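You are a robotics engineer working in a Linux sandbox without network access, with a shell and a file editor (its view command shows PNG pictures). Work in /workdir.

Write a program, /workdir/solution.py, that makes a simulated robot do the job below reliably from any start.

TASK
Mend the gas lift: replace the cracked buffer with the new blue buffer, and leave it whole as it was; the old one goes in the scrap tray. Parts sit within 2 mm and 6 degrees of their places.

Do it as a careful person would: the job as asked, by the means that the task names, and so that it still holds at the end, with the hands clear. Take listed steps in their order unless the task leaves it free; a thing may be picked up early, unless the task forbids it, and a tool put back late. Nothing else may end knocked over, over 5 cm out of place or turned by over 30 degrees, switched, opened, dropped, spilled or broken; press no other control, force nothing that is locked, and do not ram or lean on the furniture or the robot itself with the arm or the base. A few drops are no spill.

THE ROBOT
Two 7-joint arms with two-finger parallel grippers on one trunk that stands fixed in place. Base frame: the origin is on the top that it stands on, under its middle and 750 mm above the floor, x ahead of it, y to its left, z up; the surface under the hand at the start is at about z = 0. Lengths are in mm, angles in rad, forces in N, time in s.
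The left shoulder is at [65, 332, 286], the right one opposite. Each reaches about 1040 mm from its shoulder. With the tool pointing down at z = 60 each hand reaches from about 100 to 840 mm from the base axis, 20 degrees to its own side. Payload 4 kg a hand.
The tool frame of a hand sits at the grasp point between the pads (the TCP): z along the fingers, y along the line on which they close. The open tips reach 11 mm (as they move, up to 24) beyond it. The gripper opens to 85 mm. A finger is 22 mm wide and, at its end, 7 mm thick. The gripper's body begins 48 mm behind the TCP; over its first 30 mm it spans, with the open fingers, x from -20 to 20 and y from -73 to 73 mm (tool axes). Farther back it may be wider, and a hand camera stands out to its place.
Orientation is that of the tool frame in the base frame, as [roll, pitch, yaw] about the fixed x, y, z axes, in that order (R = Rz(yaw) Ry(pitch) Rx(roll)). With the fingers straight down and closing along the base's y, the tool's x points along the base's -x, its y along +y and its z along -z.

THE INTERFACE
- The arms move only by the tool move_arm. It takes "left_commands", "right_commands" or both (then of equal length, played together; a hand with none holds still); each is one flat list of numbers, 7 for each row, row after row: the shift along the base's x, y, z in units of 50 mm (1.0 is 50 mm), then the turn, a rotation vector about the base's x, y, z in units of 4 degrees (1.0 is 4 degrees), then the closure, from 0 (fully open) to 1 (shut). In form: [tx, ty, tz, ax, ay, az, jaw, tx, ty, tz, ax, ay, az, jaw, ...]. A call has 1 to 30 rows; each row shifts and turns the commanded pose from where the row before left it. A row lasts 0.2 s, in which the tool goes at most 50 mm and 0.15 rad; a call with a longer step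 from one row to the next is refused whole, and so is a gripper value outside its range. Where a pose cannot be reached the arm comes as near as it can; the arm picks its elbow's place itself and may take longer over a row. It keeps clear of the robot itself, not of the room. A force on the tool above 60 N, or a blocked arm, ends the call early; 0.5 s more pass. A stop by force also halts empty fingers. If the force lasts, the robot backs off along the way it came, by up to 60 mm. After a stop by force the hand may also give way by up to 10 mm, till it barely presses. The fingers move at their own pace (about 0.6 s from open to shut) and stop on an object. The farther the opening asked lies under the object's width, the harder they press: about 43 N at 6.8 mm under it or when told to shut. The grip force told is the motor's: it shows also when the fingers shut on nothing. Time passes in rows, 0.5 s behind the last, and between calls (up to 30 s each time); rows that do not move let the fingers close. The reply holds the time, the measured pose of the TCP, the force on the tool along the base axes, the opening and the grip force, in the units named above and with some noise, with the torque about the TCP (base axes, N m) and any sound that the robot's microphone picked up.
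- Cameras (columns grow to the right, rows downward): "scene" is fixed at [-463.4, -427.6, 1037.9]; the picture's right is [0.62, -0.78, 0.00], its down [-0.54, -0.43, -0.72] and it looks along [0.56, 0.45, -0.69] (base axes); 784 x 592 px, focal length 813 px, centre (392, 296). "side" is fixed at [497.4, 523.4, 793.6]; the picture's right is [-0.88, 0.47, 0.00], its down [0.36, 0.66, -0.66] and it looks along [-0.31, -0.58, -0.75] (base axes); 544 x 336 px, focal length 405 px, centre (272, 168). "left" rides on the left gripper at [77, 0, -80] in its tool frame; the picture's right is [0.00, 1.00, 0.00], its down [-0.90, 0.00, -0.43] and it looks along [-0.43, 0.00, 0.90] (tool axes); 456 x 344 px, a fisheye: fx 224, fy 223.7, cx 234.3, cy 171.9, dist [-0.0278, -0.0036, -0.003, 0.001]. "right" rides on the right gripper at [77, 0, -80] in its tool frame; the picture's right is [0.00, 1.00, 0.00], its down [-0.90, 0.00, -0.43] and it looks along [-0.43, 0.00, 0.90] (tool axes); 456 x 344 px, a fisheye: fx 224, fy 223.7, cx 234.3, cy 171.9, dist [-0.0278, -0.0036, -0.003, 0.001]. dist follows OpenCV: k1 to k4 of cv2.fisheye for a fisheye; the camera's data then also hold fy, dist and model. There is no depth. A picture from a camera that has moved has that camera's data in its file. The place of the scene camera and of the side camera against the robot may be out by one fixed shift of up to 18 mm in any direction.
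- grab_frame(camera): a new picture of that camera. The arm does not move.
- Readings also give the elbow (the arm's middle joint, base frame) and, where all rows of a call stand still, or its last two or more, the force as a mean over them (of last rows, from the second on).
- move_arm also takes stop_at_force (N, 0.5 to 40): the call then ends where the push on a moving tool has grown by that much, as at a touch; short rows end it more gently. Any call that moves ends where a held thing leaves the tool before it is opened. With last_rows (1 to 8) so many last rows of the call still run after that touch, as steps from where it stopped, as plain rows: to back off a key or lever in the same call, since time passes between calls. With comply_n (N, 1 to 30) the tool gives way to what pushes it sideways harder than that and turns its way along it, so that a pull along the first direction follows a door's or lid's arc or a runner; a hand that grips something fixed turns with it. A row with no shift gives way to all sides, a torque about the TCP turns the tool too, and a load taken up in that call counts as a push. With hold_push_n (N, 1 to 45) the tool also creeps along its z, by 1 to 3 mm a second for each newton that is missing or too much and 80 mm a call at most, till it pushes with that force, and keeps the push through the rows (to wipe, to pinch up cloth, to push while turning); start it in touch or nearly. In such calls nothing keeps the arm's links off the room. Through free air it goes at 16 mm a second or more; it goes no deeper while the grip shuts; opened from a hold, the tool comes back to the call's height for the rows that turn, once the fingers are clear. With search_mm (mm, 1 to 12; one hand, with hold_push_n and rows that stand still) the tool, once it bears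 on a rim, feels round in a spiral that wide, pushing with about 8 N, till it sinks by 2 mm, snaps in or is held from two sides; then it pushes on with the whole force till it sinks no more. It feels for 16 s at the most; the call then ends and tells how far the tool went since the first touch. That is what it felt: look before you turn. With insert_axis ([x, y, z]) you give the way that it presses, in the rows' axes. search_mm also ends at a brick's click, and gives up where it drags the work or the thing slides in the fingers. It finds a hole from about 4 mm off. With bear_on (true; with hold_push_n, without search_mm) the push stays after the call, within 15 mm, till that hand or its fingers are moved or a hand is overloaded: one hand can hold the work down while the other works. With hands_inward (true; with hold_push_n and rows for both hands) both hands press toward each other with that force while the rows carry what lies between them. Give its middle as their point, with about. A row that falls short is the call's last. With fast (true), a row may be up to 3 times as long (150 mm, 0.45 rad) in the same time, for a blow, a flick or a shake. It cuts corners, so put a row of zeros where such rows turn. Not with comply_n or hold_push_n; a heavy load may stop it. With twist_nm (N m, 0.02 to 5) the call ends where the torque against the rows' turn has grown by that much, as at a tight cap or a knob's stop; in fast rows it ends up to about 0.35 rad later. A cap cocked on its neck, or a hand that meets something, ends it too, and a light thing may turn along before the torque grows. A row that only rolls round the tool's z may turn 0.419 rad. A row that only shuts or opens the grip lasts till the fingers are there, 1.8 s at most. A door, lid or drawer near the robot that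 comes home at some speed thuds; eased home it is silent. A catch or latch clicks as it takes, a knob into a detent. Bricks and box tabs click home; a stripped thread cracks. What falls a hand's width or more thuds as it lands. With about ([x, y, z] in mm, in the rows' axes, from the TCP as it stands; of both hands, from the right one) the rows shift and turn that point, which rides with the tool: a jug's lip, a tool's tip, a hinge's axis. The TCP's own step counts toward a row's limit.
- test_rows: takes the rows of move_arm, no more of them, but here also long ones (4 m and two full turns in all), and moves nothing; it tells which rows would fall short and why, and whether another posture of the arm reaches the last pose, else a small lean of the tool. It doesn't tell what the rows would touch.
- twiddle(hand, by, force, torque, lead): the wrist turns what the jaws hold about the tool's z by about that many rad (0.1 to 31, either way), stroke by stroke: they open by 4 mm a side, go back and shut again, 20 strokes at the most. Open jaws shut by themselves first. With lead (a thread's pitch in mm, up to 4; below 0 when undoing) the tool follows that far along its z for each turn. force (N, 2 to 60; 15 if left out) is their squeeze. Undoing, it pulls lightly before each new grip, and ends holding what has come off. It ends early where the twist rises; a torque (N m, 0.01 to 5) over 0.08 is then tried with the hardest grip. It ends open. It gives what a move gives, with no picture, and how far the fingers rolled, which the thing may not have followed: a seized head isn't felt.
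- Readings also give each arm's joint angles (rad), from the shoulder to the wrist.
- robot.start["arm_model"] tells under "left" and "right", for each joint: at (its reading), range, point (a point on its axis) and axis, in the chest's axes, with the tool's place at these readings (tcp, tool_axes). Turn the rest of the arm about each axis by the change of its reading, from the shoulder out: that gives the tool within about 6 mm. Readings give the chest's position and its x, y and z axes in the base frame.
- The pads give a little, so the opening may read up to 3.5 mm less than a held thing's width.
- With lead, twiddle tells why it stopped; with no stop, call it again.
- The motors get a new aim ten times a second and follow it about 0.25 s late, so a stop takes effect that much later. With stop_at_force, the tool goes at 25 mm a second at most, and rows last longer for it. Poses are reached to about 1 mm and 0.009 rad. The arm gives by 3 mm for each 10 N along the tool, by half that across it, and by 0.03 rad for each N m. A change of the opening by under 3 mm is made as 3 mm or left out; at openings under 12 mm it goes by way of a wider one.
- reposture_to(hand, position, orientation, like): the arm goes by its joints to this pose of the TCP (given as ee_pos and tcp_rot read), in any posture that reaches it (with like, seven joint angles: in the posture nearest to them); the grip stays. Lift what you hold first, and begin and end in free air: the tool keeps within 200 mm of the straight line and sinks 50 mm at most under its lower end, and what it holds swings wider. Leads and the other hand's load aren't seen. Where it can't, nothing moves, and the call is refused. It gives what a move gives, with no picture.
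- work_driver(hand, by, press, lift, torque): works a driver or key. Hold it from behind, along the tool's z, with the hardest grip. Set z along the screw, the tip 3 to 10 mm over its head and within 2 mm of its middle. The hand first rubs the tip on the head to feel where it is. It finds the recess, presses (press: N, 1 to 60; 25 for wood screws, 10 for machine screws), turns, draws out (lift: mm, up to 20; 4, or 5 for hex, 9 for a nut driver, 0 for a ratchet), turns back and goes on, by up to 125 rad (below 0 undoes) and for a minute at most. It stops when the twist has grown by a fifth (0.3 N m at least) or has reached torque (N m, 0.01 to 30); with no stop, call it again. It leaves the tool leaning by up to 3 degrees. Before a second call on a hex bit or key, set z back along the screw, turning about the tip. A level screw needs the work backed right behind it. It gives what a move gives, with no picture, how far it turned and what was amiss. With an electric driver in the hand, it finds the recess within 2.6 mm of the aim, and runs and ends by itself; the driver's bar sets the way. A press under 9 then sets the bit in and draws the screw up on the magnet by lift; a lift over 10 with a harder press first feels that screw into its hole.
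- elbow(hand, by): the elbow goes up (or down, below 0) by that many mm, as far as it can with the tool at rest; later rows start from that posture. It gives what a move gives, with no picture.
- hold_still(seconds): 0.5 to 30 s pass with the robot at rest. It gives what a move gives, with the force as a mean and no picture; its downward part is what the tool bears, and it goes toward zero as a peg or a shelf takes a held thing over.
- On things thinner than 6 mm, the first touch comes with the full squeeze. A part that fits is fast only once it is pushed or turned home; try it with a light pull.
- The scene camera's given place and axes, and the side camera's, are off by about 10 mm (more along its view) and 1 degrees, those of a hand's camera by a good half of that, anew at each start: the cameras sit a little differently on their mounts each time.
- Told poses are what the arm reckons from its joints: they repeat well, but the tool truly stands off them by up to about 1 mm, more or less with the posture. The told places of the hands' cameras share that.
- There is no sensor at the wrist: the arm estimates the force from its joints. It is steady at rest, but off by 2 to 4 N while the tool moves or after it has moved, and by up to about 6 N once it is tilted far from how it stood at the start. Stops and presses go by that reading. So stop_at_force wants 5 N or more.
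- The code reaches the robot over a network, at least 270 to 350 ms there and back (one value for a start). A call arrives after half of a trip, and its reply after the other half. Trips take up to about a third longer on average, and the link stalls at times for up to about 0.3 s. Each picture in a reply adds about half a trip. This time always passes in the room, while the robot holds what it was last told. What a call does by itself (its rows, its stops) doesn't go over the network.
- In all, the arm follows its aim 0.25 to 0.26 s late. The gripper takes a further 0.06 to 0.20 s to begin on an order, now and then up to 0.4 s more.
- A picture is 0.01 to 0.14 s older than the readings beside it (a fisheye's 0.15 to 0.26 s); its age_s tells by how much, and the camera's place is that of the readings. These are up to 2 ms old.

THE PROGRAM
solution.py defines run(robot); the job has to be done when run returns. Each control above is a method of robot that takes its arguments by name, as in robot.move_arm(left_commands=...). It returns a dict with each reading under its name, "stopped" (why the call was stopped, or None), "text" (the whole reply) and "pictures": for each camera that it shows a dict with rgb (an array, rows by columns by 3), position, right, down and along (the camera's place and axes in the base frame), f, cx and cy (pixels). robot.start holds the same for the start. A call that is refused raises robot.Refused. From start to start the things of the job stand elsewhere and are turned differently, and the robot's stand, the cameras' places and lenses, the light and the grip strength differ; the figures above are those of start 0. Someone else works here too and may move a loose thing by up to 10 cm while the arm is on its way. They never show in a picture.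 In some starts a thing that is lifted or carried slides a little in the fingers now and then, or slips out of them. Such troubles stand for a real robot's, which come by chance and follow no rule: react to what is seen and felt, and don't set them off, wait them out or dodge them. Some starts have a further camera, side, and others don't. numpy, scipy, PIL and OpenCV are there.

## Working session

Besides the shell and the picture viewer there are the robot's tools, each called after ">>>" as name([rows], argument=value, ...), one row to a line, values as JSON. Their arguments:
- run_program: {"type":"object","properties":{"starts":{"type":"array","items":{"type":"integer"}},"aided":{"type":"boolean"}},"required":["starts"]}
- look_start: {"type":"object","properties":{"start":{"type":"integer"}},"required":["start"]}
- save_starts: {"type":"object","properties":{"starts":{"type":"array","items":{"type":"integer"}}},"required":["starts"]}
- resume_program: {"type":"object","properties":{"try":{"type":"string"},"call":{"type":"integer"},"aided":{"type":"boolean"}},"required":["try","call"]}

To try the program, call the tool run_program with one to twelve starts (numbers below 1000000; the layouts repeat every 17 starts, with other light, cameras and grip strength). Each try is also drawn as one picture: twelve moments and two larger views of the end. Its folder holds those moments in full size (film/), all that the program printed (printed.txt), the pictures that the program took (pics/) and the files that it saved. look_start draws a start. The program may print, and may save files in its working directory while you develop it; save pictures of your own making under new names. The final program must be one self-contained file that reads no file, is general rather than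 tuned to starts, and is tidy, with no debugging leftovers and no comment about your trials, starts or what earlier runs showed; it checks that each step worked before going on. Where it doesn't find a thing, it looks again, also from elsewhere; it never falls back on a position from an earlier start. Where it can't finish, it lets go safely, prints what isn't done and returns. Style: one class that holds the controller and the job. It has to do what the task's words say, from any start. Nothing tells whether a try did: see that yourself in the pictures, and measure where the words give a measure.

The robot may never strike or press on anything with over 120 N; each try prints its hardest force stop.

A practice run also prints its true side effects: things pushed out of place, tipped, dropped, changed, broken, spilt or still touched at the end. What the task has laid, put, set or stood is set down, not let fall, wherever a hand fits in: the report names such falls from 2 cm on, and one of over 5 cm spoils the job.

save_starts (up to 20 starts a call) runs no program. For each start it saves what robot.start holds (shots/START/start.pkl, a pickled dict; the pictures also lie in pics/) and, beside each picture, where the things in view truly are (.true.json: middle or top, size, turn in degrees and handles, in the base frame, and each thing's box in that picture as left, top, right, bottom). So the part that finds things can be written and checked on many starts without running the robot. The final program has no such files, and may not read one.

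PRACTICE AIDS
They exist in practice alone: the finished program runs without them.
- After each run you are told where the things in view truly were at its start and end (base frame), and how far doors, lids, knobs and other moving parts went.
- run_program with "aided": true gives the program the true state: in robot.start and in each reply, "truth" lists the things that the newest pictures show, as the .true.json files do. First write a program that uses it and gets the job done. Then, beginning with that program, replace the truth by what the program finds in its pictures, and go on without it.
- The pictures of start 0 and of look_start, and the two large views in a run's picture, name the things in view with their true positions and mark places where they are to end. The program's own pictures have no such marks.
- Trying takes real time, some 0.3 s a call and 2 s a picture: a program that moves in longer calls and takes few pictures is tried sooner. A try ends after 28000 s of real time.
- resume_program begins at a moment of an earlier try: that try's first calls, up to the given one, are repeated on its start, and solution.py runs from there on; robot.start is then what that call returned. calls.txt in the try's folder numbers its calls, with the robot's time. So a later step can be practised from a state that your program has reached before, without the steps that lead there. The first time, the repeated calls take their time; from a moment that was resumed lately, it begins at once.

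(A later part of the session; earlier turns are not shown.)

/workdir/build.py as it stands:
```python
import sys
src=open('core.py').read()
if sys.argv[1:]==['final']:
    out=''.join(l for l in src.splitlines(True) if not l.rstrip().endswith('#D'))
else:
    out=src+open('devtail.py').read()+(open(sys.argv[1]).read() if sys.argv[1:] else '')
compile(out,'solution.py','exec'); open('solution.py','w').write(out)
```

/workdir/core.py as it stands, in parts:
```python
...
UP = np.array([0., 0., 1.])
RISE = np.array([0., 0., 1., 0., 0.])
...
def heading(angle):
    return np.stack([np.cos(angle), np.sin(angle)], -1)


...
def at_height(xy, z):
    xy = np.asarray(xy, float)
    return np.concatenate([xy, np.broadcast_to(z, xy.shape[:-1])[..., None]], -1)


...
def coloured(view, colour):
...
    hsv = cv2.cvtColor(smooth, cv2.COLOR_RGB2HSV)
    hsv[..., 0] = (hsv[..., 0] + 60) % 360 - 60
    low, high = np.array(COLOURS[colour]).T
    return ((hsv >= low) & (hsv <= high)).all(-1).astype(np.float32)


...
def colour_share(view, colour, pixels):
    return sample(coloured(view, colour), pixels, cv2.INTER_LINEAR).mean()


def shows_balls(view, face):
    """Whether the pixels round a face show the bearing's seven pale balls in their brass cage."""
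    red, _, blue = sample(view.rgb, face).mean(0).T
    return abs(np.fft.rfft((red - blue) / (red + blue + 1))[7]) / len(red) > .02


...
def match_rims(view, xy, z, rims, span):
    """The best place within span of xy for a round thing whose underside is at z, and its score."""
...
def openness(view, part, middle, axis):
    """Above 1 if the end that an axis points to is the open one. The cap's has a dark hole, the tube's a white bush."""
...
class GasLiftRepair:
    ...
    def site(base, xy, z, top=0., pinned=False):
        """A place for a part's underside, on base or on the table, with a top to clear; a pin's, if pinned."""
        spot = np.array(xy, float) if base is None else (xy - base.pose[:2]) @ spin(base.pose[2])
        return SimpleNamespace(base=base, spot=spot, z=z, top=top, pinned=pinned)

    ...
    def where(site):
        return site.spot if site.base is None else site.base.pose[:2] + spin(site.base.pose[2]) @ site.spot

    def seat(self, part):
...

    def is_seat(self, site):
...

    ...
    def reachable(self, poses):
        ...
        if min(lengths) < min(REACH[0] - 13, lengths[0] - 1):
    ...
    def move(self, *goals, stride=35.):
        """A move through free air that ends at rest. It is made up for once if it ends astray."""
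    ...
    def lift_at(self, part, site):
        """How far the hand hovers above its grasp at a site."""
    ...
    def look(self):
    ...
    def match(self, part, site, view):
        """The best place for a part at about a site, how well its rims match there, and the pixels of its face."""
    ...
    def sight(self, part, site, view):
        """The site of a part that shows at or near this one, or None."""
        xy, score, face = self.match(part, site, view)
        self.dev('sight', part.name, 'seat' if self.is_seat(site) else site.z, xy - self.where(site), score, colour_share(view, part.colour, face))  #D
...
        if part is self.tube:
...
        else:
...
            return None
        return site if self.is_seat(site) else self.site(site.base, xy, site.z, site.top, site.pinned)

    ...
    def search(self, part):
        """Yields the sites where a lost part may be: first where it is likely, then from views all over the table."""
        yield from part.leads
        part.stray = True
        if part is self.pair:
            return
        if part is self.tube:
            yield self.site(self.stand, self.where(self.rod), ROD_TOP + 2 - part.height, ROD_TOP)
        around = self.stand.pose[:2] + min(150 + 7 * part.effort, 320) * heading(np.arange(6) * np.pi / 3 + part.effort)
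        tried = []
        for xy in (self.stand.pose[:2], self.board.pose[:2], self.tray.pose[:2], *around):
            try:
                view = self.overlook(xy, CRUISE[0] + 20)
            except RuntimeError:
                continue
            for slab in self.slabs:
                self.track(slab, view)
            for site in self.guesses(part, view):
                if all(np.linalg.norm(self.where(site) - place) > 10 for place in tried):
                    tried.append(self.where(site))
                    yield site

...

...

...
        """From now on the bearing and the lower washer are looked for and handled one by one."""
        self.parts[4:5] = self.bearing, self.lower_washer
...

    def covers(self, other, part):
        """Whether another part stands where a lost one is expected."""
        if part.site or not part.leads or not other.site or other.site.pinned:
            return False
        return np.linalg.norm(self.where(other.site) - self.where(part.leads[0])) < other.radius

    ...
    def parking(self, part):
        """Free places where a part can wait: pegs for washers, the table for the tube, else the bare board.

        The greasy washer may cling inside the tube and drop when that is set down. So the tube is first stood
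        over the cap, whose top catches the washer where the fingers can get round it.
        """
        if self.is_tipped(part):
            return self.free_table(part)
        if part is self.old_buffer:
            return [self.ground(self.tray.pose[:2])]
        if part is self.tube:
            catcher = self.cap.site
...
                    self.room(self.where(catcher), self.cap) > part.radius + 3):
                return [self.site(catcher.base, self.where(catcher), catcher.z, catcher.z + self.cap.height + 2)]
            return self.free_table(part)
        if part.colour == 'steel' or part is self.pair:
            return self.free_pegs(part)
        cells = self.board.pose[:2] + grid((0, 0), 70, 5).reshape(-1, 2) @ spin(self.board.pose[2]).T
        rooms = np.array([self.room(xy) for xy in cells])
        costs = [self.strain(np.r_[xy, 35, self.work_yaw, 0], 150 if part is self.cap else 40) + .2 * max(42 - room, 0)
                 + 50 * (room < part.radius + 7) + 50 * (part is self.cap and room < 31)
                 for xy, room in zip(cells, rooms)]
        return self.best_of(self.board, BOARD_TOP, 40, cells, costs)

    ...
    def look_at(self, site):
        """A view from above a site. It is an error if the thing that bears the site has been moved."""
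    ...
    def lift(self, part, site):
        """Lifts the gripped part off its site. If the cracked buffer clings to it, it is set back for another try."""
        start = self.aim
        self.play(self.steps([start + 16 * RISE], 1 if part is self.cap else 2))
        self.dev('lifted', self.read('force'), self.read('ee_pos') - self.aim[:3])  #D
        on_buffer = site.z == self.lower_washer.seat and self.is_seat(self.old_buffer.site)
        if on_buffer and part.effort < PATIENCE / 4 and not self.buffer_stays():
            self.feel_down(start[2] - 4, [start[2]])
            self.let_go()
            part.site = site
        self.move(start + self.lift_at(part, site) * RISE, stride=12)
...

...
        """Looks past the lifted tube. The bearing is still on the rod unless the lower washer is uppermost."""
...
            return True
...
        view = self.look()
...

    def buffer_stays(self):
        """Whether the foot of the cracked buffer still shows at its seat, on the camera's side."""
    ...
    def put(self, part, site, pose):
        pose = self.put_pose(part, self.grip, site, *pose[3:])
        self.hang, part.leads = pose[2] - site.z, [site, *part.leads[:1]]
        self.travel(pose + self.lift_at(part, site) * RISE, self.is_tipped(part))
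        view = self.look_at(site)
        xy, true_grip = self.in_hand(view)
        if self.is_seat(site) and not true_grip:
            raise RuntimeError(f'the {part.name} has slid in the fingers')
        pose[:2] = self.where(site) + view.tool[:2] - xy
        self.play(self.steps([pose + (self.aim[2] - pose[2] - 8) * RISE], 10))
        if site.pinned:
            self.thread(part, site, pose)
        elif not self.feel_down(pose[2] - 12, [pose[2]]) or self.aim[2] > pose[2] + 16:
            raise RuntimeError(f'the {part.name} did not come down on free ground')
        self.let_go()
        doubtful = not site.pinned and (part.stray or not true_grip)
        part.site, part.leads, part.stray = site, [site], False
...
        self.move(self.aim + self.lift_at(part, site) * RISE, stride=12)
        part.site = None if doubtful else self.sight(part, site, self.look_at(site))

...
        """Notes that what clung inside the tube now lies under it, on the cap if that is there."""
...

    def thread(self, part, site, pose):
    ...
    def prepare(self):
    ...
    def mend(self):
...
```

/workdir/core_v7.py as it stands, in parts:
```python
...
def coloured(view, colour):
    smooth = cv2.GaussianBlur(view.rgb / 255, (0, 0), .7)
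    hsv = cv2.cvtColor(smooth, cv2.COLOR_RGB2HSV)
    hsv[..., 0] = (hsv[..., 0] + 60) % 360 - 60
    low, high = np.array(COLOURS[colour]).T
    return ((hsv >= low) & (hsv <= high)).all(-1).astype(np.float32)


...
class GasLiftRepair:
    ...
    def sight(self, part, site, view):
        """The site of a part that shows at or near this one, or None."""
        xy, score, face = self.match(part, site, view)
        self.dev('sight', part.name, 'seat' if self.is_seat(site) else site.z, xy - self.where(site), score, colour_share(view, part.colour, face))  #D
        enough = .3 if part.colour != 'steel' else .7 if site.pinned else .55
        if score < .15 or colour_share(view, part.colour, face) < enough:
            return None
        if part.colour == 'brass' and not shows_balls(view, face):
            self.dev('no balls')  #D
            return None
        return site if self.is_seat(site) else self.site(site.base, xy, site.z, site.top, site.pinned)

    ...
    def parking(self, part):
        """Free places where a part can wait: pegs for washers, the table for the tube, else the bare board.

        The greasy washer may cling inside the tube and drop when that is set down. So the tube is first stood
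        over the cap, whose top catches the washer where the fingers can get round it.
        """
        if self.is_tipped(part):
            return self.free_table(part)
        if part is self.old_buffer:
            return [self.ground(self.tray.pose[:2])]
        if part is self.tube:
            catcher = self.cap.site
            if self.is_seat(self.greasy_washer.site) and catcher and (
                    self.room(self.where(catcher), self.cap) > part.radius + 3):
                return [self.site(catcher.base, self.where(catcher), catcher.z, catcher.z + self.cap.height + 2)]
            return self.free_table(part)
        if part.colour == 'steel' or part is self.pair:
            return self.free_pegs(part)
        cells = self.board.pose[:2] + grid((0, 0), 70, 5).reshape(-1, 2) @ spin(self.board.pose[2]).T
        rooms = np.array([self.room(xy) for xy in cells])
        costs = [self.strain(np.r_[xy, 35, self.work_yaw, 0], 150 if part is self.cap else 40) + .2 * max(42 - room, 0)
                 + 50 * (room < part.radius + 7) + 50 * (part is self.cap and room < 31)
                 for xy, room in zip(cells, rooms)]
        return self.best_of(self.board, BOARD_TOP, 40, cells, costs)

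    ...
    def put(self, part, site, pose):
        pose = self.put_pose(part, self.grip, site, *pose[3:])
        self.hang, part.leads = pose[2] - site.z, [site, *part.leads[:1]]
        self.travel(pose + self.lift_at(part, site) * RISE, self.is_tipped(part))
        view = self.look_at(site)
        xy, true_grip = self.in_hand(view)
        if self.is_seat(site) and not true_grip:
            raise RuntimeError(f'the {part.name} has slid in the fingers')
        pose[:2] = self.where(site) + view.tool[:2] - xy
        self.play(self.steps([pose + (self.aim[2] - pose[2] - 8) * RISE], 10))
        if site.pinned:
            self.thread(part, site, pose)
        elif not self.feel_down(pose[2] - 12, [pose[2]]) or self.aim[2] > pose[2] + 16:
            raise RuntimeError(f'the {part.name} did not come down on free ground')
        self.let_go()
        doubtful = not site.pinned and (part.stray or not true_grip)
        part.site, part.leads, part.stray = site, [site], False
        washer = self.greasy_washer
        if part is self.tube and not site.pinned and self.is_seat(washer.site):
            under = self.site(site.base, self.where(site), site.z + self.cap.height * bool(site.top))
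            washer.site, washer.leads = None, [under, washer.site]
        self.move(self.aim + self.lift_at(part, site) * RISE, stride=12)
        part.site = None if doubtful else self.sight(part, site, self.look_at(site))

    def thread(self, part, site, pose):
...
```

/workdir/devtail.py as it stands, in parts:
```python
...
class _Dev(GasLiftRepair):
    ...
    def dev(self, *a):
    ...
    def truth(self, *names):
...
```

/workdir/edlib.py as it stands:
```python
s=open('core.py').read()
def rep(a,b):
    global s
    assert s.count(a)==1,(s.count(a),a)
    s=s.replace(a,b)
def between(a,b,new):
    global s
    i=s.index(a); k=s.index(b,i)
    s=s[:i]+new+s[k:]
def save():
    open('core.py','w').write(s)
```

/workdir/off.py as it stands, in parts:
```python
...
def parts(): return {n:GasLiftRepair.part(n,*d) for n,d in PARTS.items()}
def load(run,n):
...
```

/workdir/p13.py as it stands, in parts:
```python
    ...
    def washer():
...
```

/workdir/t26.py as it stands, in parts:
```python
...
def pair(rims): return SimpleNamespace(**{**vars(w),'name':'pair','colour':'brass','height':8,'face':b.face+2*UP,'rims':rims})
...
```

View /workdir/runs/049_start39/film.png

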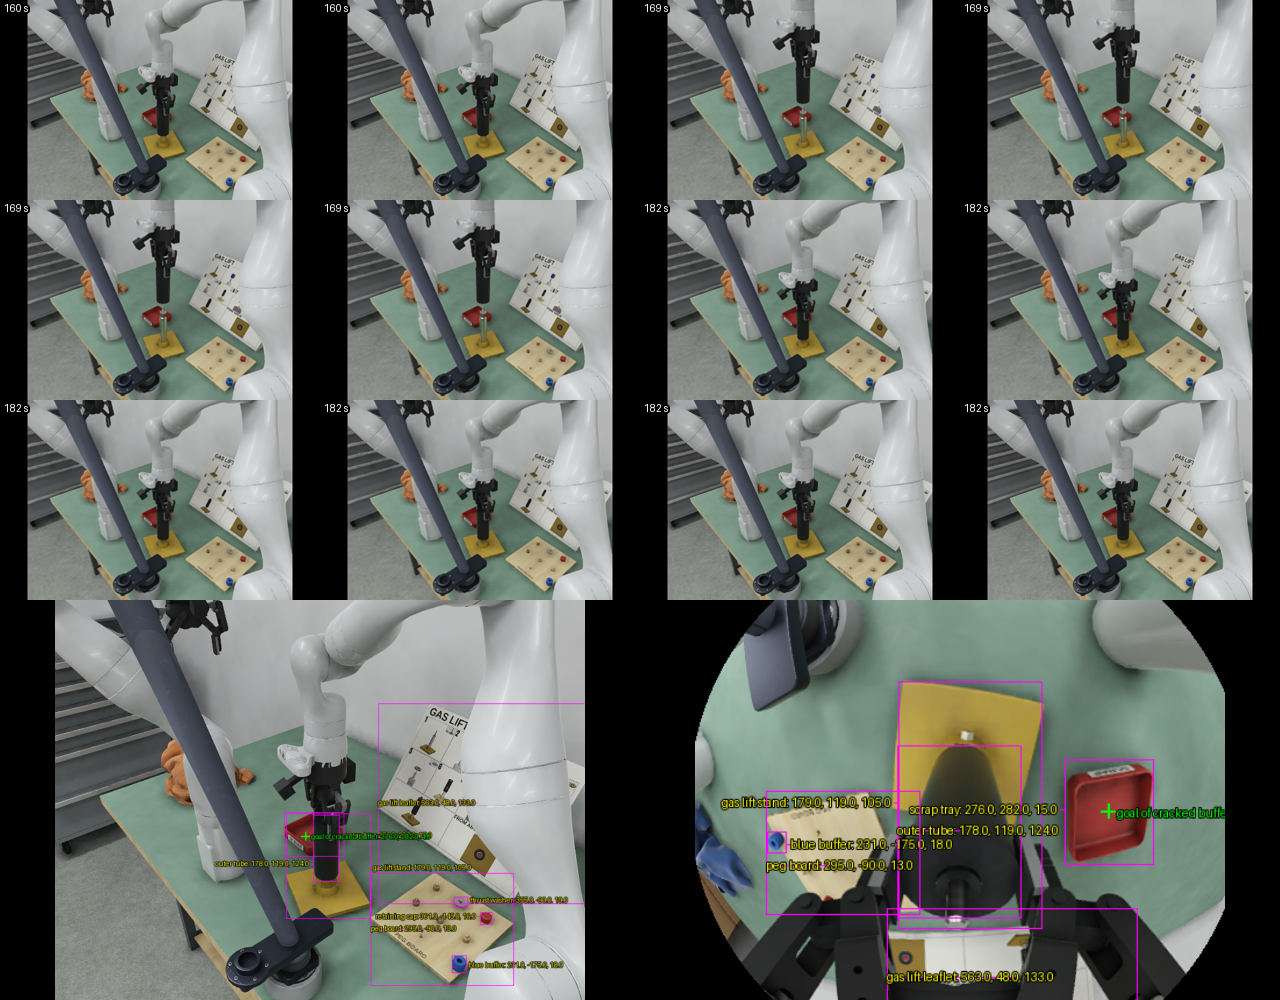

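```bash
cd /workdir && cp core.py core_v7.py
python3 - <<'E'
from edlib import *
import edlib
rep("""    smooth = cv2.GaussianBlur(view.rgb / 255, (0, 0), .7)
""","""    smooth = cv2.GaussianBlur(np.minimum(view.rgb / 255, 1), (0, 0), .7)
""")
rep("""        enough = .3 if part.colour != 'steel' else .7 if site.pinned else .55
        if score < .15 or colour_share(view, part.colour, face) < enough:
            return None
        if part.colour == 'brass' and not shows_balls(view, face):
            self.dev('no balls')  #D
            return None
        return site""","""        share = colour_share(view, part.colour, face)
        if part is self.tube:
            seen = score > .3 and openness(view, part, at_height(xy, site.z + part.height / 2), UP) < 1
        elif part.colour == 'steel':
            seen = score > (.24 if self.is_seat(site) else .15) and share > (.7 if site.pinned else .55)
        else:
            seen = score > .15 and share > .3 and (part.colour != 'brass' or shows_balls(view, face))
        if not seen:
            self.dev('not seen')  #D
            return None
        return site""")
rep("""        if part is self.pair:
            self.parts[4:5] = self.bearing, self.lower_washer
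            self.lower_washer.leads = part.leads
            return
""","""        if part is self.pair:
            self.split_pair()
            return
""")
rep("""    def covers(self, other, part):""","""    def paired(self):
        return self.parts[4] is self.pair

    def split_pair(self):
        \"\"\"From now on the bearing and the lower washer are looked for and handled one by one.\"\"\"
        self.parts[4:5] = self.bearing, self.lower_washer
        self.lower_washer.leads = self.pair.leads

    def covers(self, other, part):""")
rep("""            if self.is_seat(self.greasy_washer.site) and catcher and (
""","""            if self.is_seat(self.greasy_washer.site) and self.paired() and catcher and (
""")
rep("""        self.move(start + self.lift_at(part, site) * RISE, stride=12)

    def buffer_stays""","""        self.move(start + self.lift_at(part, site) * RISE, stride=12)
        stripping = self.is_seat(self.old_buffer.site) and self.paired()
        if part is self.tube and site.pinned and stripping and not self.bearing_stays():
            self.split_pair()
            raise RuntimeError('the bearing has come off inside the tube')

    def bearing_stays(self):
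        \"\"\"Looks past the lifted tube. The bearing is still on the rod unless the lower washer is uppermost.\"\"\"
        aside = self.aim + np.r_[40 * heading(self.aim[3]), 0, 0, 0]
        if not self.reachable([aside]):
            return True
        self.move(aside, stride=12)
        view = self.look()
        scores = [self.match(part, self.seat(part), view)[1]
                  for part in (self.lower_washer, self.pair, self.greasy_washer)]
        self.dev('PEEK', np.array(scores), np.array([colour_share(view, p.colour, self.match(p, self.seat(p), view)[2]) for p in (self.lower_washer, self.pair, self.greasy_washer)]))  #D
        return np.argmax(scores) > 0

    def buffer_stays""")
rep("""        washer = self.greasy_washer
        if part is self.tube and not site.pinned and self.is_seat(washer.site):
            under = self.site(site.base, self.where(site), site.z + self.cap.height * bool(site.top))
            washer.site, washer.leads = None, [under, washer.site]
        self.move(self.aim + self.lift_at(part, site) * RISE, stride=12)
        part.site = None if doubtful else self.sight(part, site, self.look_at(site))
""","""        if part is self.tube and not site.pinned and self.is_seat(self.greasy_washer.site):
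            self.expect_under(site)
        self.move(self.aim + self.lift_at(part, site) * RISE, stride=12)
        part.site = None if doubtful else self.sight(part, site, self.look_at(site))

    def expect_under(self, site):
        \"\"\"Notes that what clung inside the tube now lies under it, on the cap if that is there.\"\"\"
        z = site.z + self.cap.height * bool(site.top)
        for part in [self.greasy_washer] if self.paired() else [self.bearing, self.greasy_washer]:
            part.site, part.leads = None, [self.site(site.base, self.where(site), z), self.seat(part)]
            z += part.height
""")
save()
E
grep -n "part.site = self.seat(part)" -B2 core.py
cat > p16.py <<'E'
def run(robot):
    j=_Dev(robot)
    j.prepare()
    stop=j.bearing_stays
    class Done(Exception): pass
    def peek():
        r=stop(); t=j.truth('washer','bearing'); j.dev('TRUTH',r,[(n,c) for n,c,_ in t if c and c[2]>150]); raise Done()
    j.bearing_stays=peek
    try: j.mend()
    except Done: pass
E
```

```text
875-        self.dev('rod offset', self.rod.spot)  #D
876-        for part in self.parts[:-1]:
877:            part.site = self.seat(part)
```

```bash
cd /workdir && python3 - <<'E'
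from edlib import *
rep("""        self.lower_washer.leads = self.pair.leads
""","""        self.lower_washer.site, self.lower_washer.leads = self.pair.site, self.pair.leads
""")
save()
E
echo steel seat; grep -h "sight .*washer seat" runs/04[37]_*/log.txt | grep -v bearing | awk '{print $(NF-1), $NF, $5}' | sort -n | awk '{printf "%s/%s/%s ", $1,$2,substr($3,1,1)}' | cut -c1-1500; echo; echo tube; grep -h "sight tube" runs/04[37]_*/log.txt | awk '{print $(NF-1), $NF}' | sort -n | awk '{printf "%s/%s ", $1,$2}' | cut -c1-900; echo; cat t27.py
```

```text
steel seat
-0.01/0.80/l 0.02/0.66/l 0.02/0.73/l 0.03/0.78/l 0.04/0.68/l 0.05/0.73/l 0.05/0.92/l 0.07/0.92/l 0.08/0.88/l 0.09/0.93/l 0.09/0.94/l 0.11/0.89/l 0.13/0.86/l 0.14/0.88/l 0.14/0.89/l 0.14/0.92/l 0.16/0.15/u 0.16/0.23/u 0.16/0.25/u 0.18/0.19/u 0.19/0.21/u 0.19/0.96/u 0.20/0.20/u 0.22/0.20/u 0.22/0.25/u 0.22/1.00/u 0.22/1.00/u 0.23/0.22/u 0.23/0.57/l 0.23/1.00/u 0.24/0.16/u 0.24/0.54/l 0.24/0.55/l 0.24/0.58/l 0.24/0.60/l 0.24/0.61/l 0.24/0.62/l 0.24/0.67/l 0.24/0.68/l 0.24/1.00/u 0.24/1.00/u 0.24/1.00/u 0.25/0.65/l 0.25/0.69/l 0.25/1.00/u 0.25/1.00/u 0.25/1.00/u 0.26/0.56/l 0.26/0.65/l 0.26/0.68/l 0.26/0.68/l 0.26/1.00/u 0.27/0.70/l 0.28/1.00/l 0.29/0.97/l 0.30/1.00/l 0.31/1.00/l 0.31/1.00/l 0.32/1.00/l 0.34/0.98/l 0.34/1.00/l 0.34/1.00/u 0.34/1.00/u 0.35/0.97/l 0.35/1.00/l 0.36/1.00/l 0.36/1.00/u 0.36/1.00/u 0.37/0.97/l 0.37/1.00/l 0.37/1.00/l 0.38/1.00/u 0.38/1.00/u 0.39/1.00/u 0.40/1.00/u 0.41/1.00/u 0.41/1.00/u 0.41/1.00/u 0.42/1.00/l 0.42/1.00/l 0.42/1.00/u 0.42/1.00/u 0.44/1.00/u 0.44/1.00/u 0.44/1.00/u 0.48/1.00/l 0.48/1.00/l 0.51/1.00/u 0.52/1.00/t 0.52/1.00/u 0.53/1.00/t 0.54/1.00/t 0.54/1.00/t 0.55/1.00/t 0.57/1.00/t 0.57/1.00/t 0.58/1.00/t 0.58/1.00/t 0.58/1.00/t 0.59/1.00/t 0.59/1.00/t 0.59/1.00/t 0.59/1.00/t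 0.59/1.00/t 0.60/1.00/t 0.60/1.00/t 0.60/1.00/t 0.60/1.00/t 0.60/1.00/t 0.60/1.00/t 0.60/1.00/t 0.61/1.00/t 0.61/1.00/t 0.61/1.00/t 0.61/1.00/t 0.61/1.00/t 0.62/1.00/t 0.62/1.00/t 0.62/1.00/t 0.62/1.00/t 0.62/1.00/t 0.62/1.00/t 0.62/1.00/t 0.62/1.00/t 0.62/1.00/t

tube
0.45/1.00 0.45/1.00 0.46/1.00 0.46/1.00 0.47/1.00 0.47/1.00 0.47/1.00 0.47/1.00 0.47/1.00 0.48/1.00 0.48/1.00 0.48/1.00 0.48/1.00 0.49/1.00 0.49/1.00 0.50/0.49 0.50/0.56 0.50/1.00 0.50/1.00 0.50/1.00 0.50/1.00 0.50/1.00 0.51/0.38 0.51/0.39 0.51/1.00 0.52/0.60 0.52/0.62 0.52/0.64 0.52/1.00 0.52/1.00 0.52/1.00 0.52/1.00 0.52/1.00 0.52/1.00 0.53/0.44 0.53/1.00 0.53/1.00 0.54/0.19 0.54/0.23 0.54/0.80 0.54/1.00 0.54/1.00 0.55/0.75 0.55/1.00 0.55/1.00 0.56/0.13 0.56/1.00 0.56/1.00 0.56/1.00 0.57/1.00 0.57/1.00 0.57/1.00 0.57/1.00 0.57/1.00 0.57/1.00 0.58/1.00 0.58/1.00 0.58/1.00 0.58/1.00 0.58/1.00 0.58/1.00 0.59/1.00 0.59/1.00 0.60/1.00 0.60/1.00 0.60/1.00 0.60/1.00 0.60/1.00 0.60/1.00 0.60/1.00 0.61/1.00 0.61/1.00 0.61/1.00 0.61/1.00 0.61/1.00 0.61/1.00 0.61/1.00 0.61/1.00 0.61/1.00 0.61/1.00 0.61/1.00 0.62/1.00 0.62/1.00 0.62/1.00 0.62/1.00 0.62/1.00 0.62/1.00 0.62/1.00 0.62/1.00 0.62/1.00 

exec(open('t24.py').read().split('for s in range')[0])
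import collections
A=collections.defaultdict(list)
for s in range(31,43):
    run=f'043_start{s}'; L=open(f'runs/{run}/log.txt').read().splitlines(); n=collections.Counter()
    for l in L:
        k=re.search(r'c(\d+) p(\d+) sight (.*) seat',l)
        if not k: continue
        n[k[3]]+=1
        if n[k[3]]>6: continue
        v=load(run,int(k[2])); S=state(run,int(k[1])); xy=GasLiftRepair.where(S['rod'])
        part=V['both'] if k[3]=='bearing' else P[k[3]]
        q,score=match_rims(v,xy,part.seat,part.rims,.75)
        px=project(v,part.face+at_height(q,part.seat))
        share=sample(coloured(v,part.colour),px,cv2.INTER_LINEAR).mean()
        R=sample(v.rgb,px).mean(0); g=(R[:,0]-R[:,2])/(R[:,0]+R[:,2])
        A[k[3]].append((round(float(score),2),round(float(share),2),s)+((round(abs(np.fft.rfft(g)[7])/24,3).item(),) if k[3]=='bearing' else ()))
for k,v in A.items(): print(k,*sorted(v)[:26])
```

```bash
cd /workdir && grep "sight upper washer seat" runs/0[2-4]*/log.txt | awk '$NF>0.6 {split($1,a,"/"); print $(NF-1), a[2]}' | sort -n | awk '{printf "%s:%s ", $1,$2}' | sed 's/_start/s/g'; echo; grep "sight upper washer seat" runs/047_start39/log.txt | head -20
```

```text
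0.19:047s39 0.22:047s39 0.22:047s39 0.23:047s39 0.24:047s39 0.24:047s39 0.24:047s39 0.25:047s39 0.25:047s39 0.25:047s39 0.26:047s39 0.30:028s30 0.34:047s34 0.34:047s37 0.35:026s16 0.35:026s5 0.35:028s20 0.35:029s23 0.36:026s4 0.36:028s23 0.36:028s28 0.36:043s37 0.36:047s41 0.37:026s16 0.37:029s25 0.37:029s29 0.38:026s2 0.38:028s22 0.38:028s26 0.38:028s29 0.38:047s31 0.38:047s33 0.39:043s41 0.40:028s22 0.40:028s25 0.40:028s27 0.40:047s36 0.41:028s22 0.41:028s25 0.41:043s31 0.41:047s35 0.41:047s40 0.42:043s33 0.42:043s42 0.43:026s3 0.44:043s39 0.44:047s32 0.44:047s42 0.51:047s38 0.52:043s38 
226 c119 p23 sight upper washer seat [-1.55 0.75] 0.19 0.96
229 c123 p24 sight upper washer seat [-1.55 0.00] 0.26 1.00
246 c134 p27 sight upper washer seat [-1.55 0.20] 0.25 1.00
263 c145 p30 sight upper washer seat [-1.55 0.00] 0.25 1.00
280 c156 p33 sight upper washer seat [-1.55 0.20] 0.24 1.00
296 c167 p36 sight upper washer seat [-1.55 0.40] 0.23 1.00
313 c178 p39 sight upper washer seat [-1.55 0.20] 0.25 1.00
330 c189 p42 sight upper washer seat [-1.55 0.20] 0.22 1.00
346 c200 p45 sight upper washer seat [-1.55 0.40] 0.24 1.00
363 c211 p48 sight upper washer seat [-1.55 0.20] 0.22 1.00
379 c222 p51 sight upper washer seat [-1.55 0.00] 0.24 1.00
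```

```bash
cd /workdir && python3 - <<'E'
from edlib import *
between("""        share = colour_share(view, part.colour, face)
        if part is self.tube:""","""        return site if self.is_seat(site) else""","""        if part is self.tube:
            seen = score > .3 and openness(view, part, at_height(xy, site.z + part.height / 2), UP) < 1
        else:
            enough = .3 if part.colour != 'steel' else .7 if site.pinned else .55
            seen = score > .15 and colour_share(view, part.colour, face) > enough
        if not seen or part.colour == 'brass' and not shows_balls(view, face):
            self.dev('not seen')  #D
            return None
""")
save()
E
cat > t29.py <<'E'
import re,pickle,glob,sys
from ds import *
def state(run,call):
    S=None
    with open(f'runs/{run}/states.pkl','rb') as f:
        try:
            while True:
                c,s=pickle.load(f)
                if c>call: break
                S=s
        except EOFError: pass
    return S
P=parts(); t=P['tube']
for s in range(31,43):
    run=f'047_start{s}'; out=[]
    for l in open(f'runs/{run}/log.txt'):
        k=re.search(r'c(\d+) p(\d+) sight tube (\S+) \[(.*)\] (\S+) (\S+)',l)
        if not k: continue
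        v=load(run,int(k[2])); z=65. if k[3]=='seat' else float(k[3])
        xy,score=match_rims(v,v.tool[:2],z,t.rims,18)
        out.append('%.2f/%.2f'%(score,openness(v,t,at_height(xy,z+63.5),UP)))
    print(s,*out)
E
python3 t29.py
```

```text
31 0.66/0.27 0.63/0.29 0.61/0.31 0.45/0.32 0.45/0.30 0.66/0.30
32 0.63/0.32 0.54/0.31 0.55/0.34 0.47/0.34 0.48/0.32 0.63/0.28
33 0.68/0.33 0.63/0.30 0.65/0.34 0.62/0.34 0.64/0.34 0.70/0.31
34 0.62/0.28 0.61/0.29 0.60/0.27 0.48/0.24 0.48/0.25 0.61/0.27
35 0.64/0.24 0.64/0.33 0.61/0.27 0.52/0.28 0.51/0.27 0.64/0.26
36 0.64/0.25 0.57/0.23 0.58/0.25 0.19/0.33 0.52/0.27 0.62/0.24
37 0.60/0.23 0.56/0.27 0.58/0.31 0.47/0.25 0.49/0.30 0.60/0.28
38 0.62/0.29 0.54/0.56 0.50/0.51 0.55/0.66 0.22/0.50 0.54/0.65 0.51/0.49 0.51/0.59 0.62/0.28
39 0.65/0.30 0.65/0.35 0.64/0.31 0.52/0.34
40 0.62/0.19 0.60/0.29 0.57/0.24 0.48/0.26 0.49/0.25 0.62/0.19
41 0.66/0.25 0.63/0.33 0.61/0.30 0.59/0.31 0.56/0.26 0.66/0.22
42 0.67/0.28 0.57/0.32 0.58/0.32 0.52/0.34 0.50/0.31 0.65/0.27
```

```bash
cd /workdir && python3 build.py p16.py
```

```text
(no output)
```

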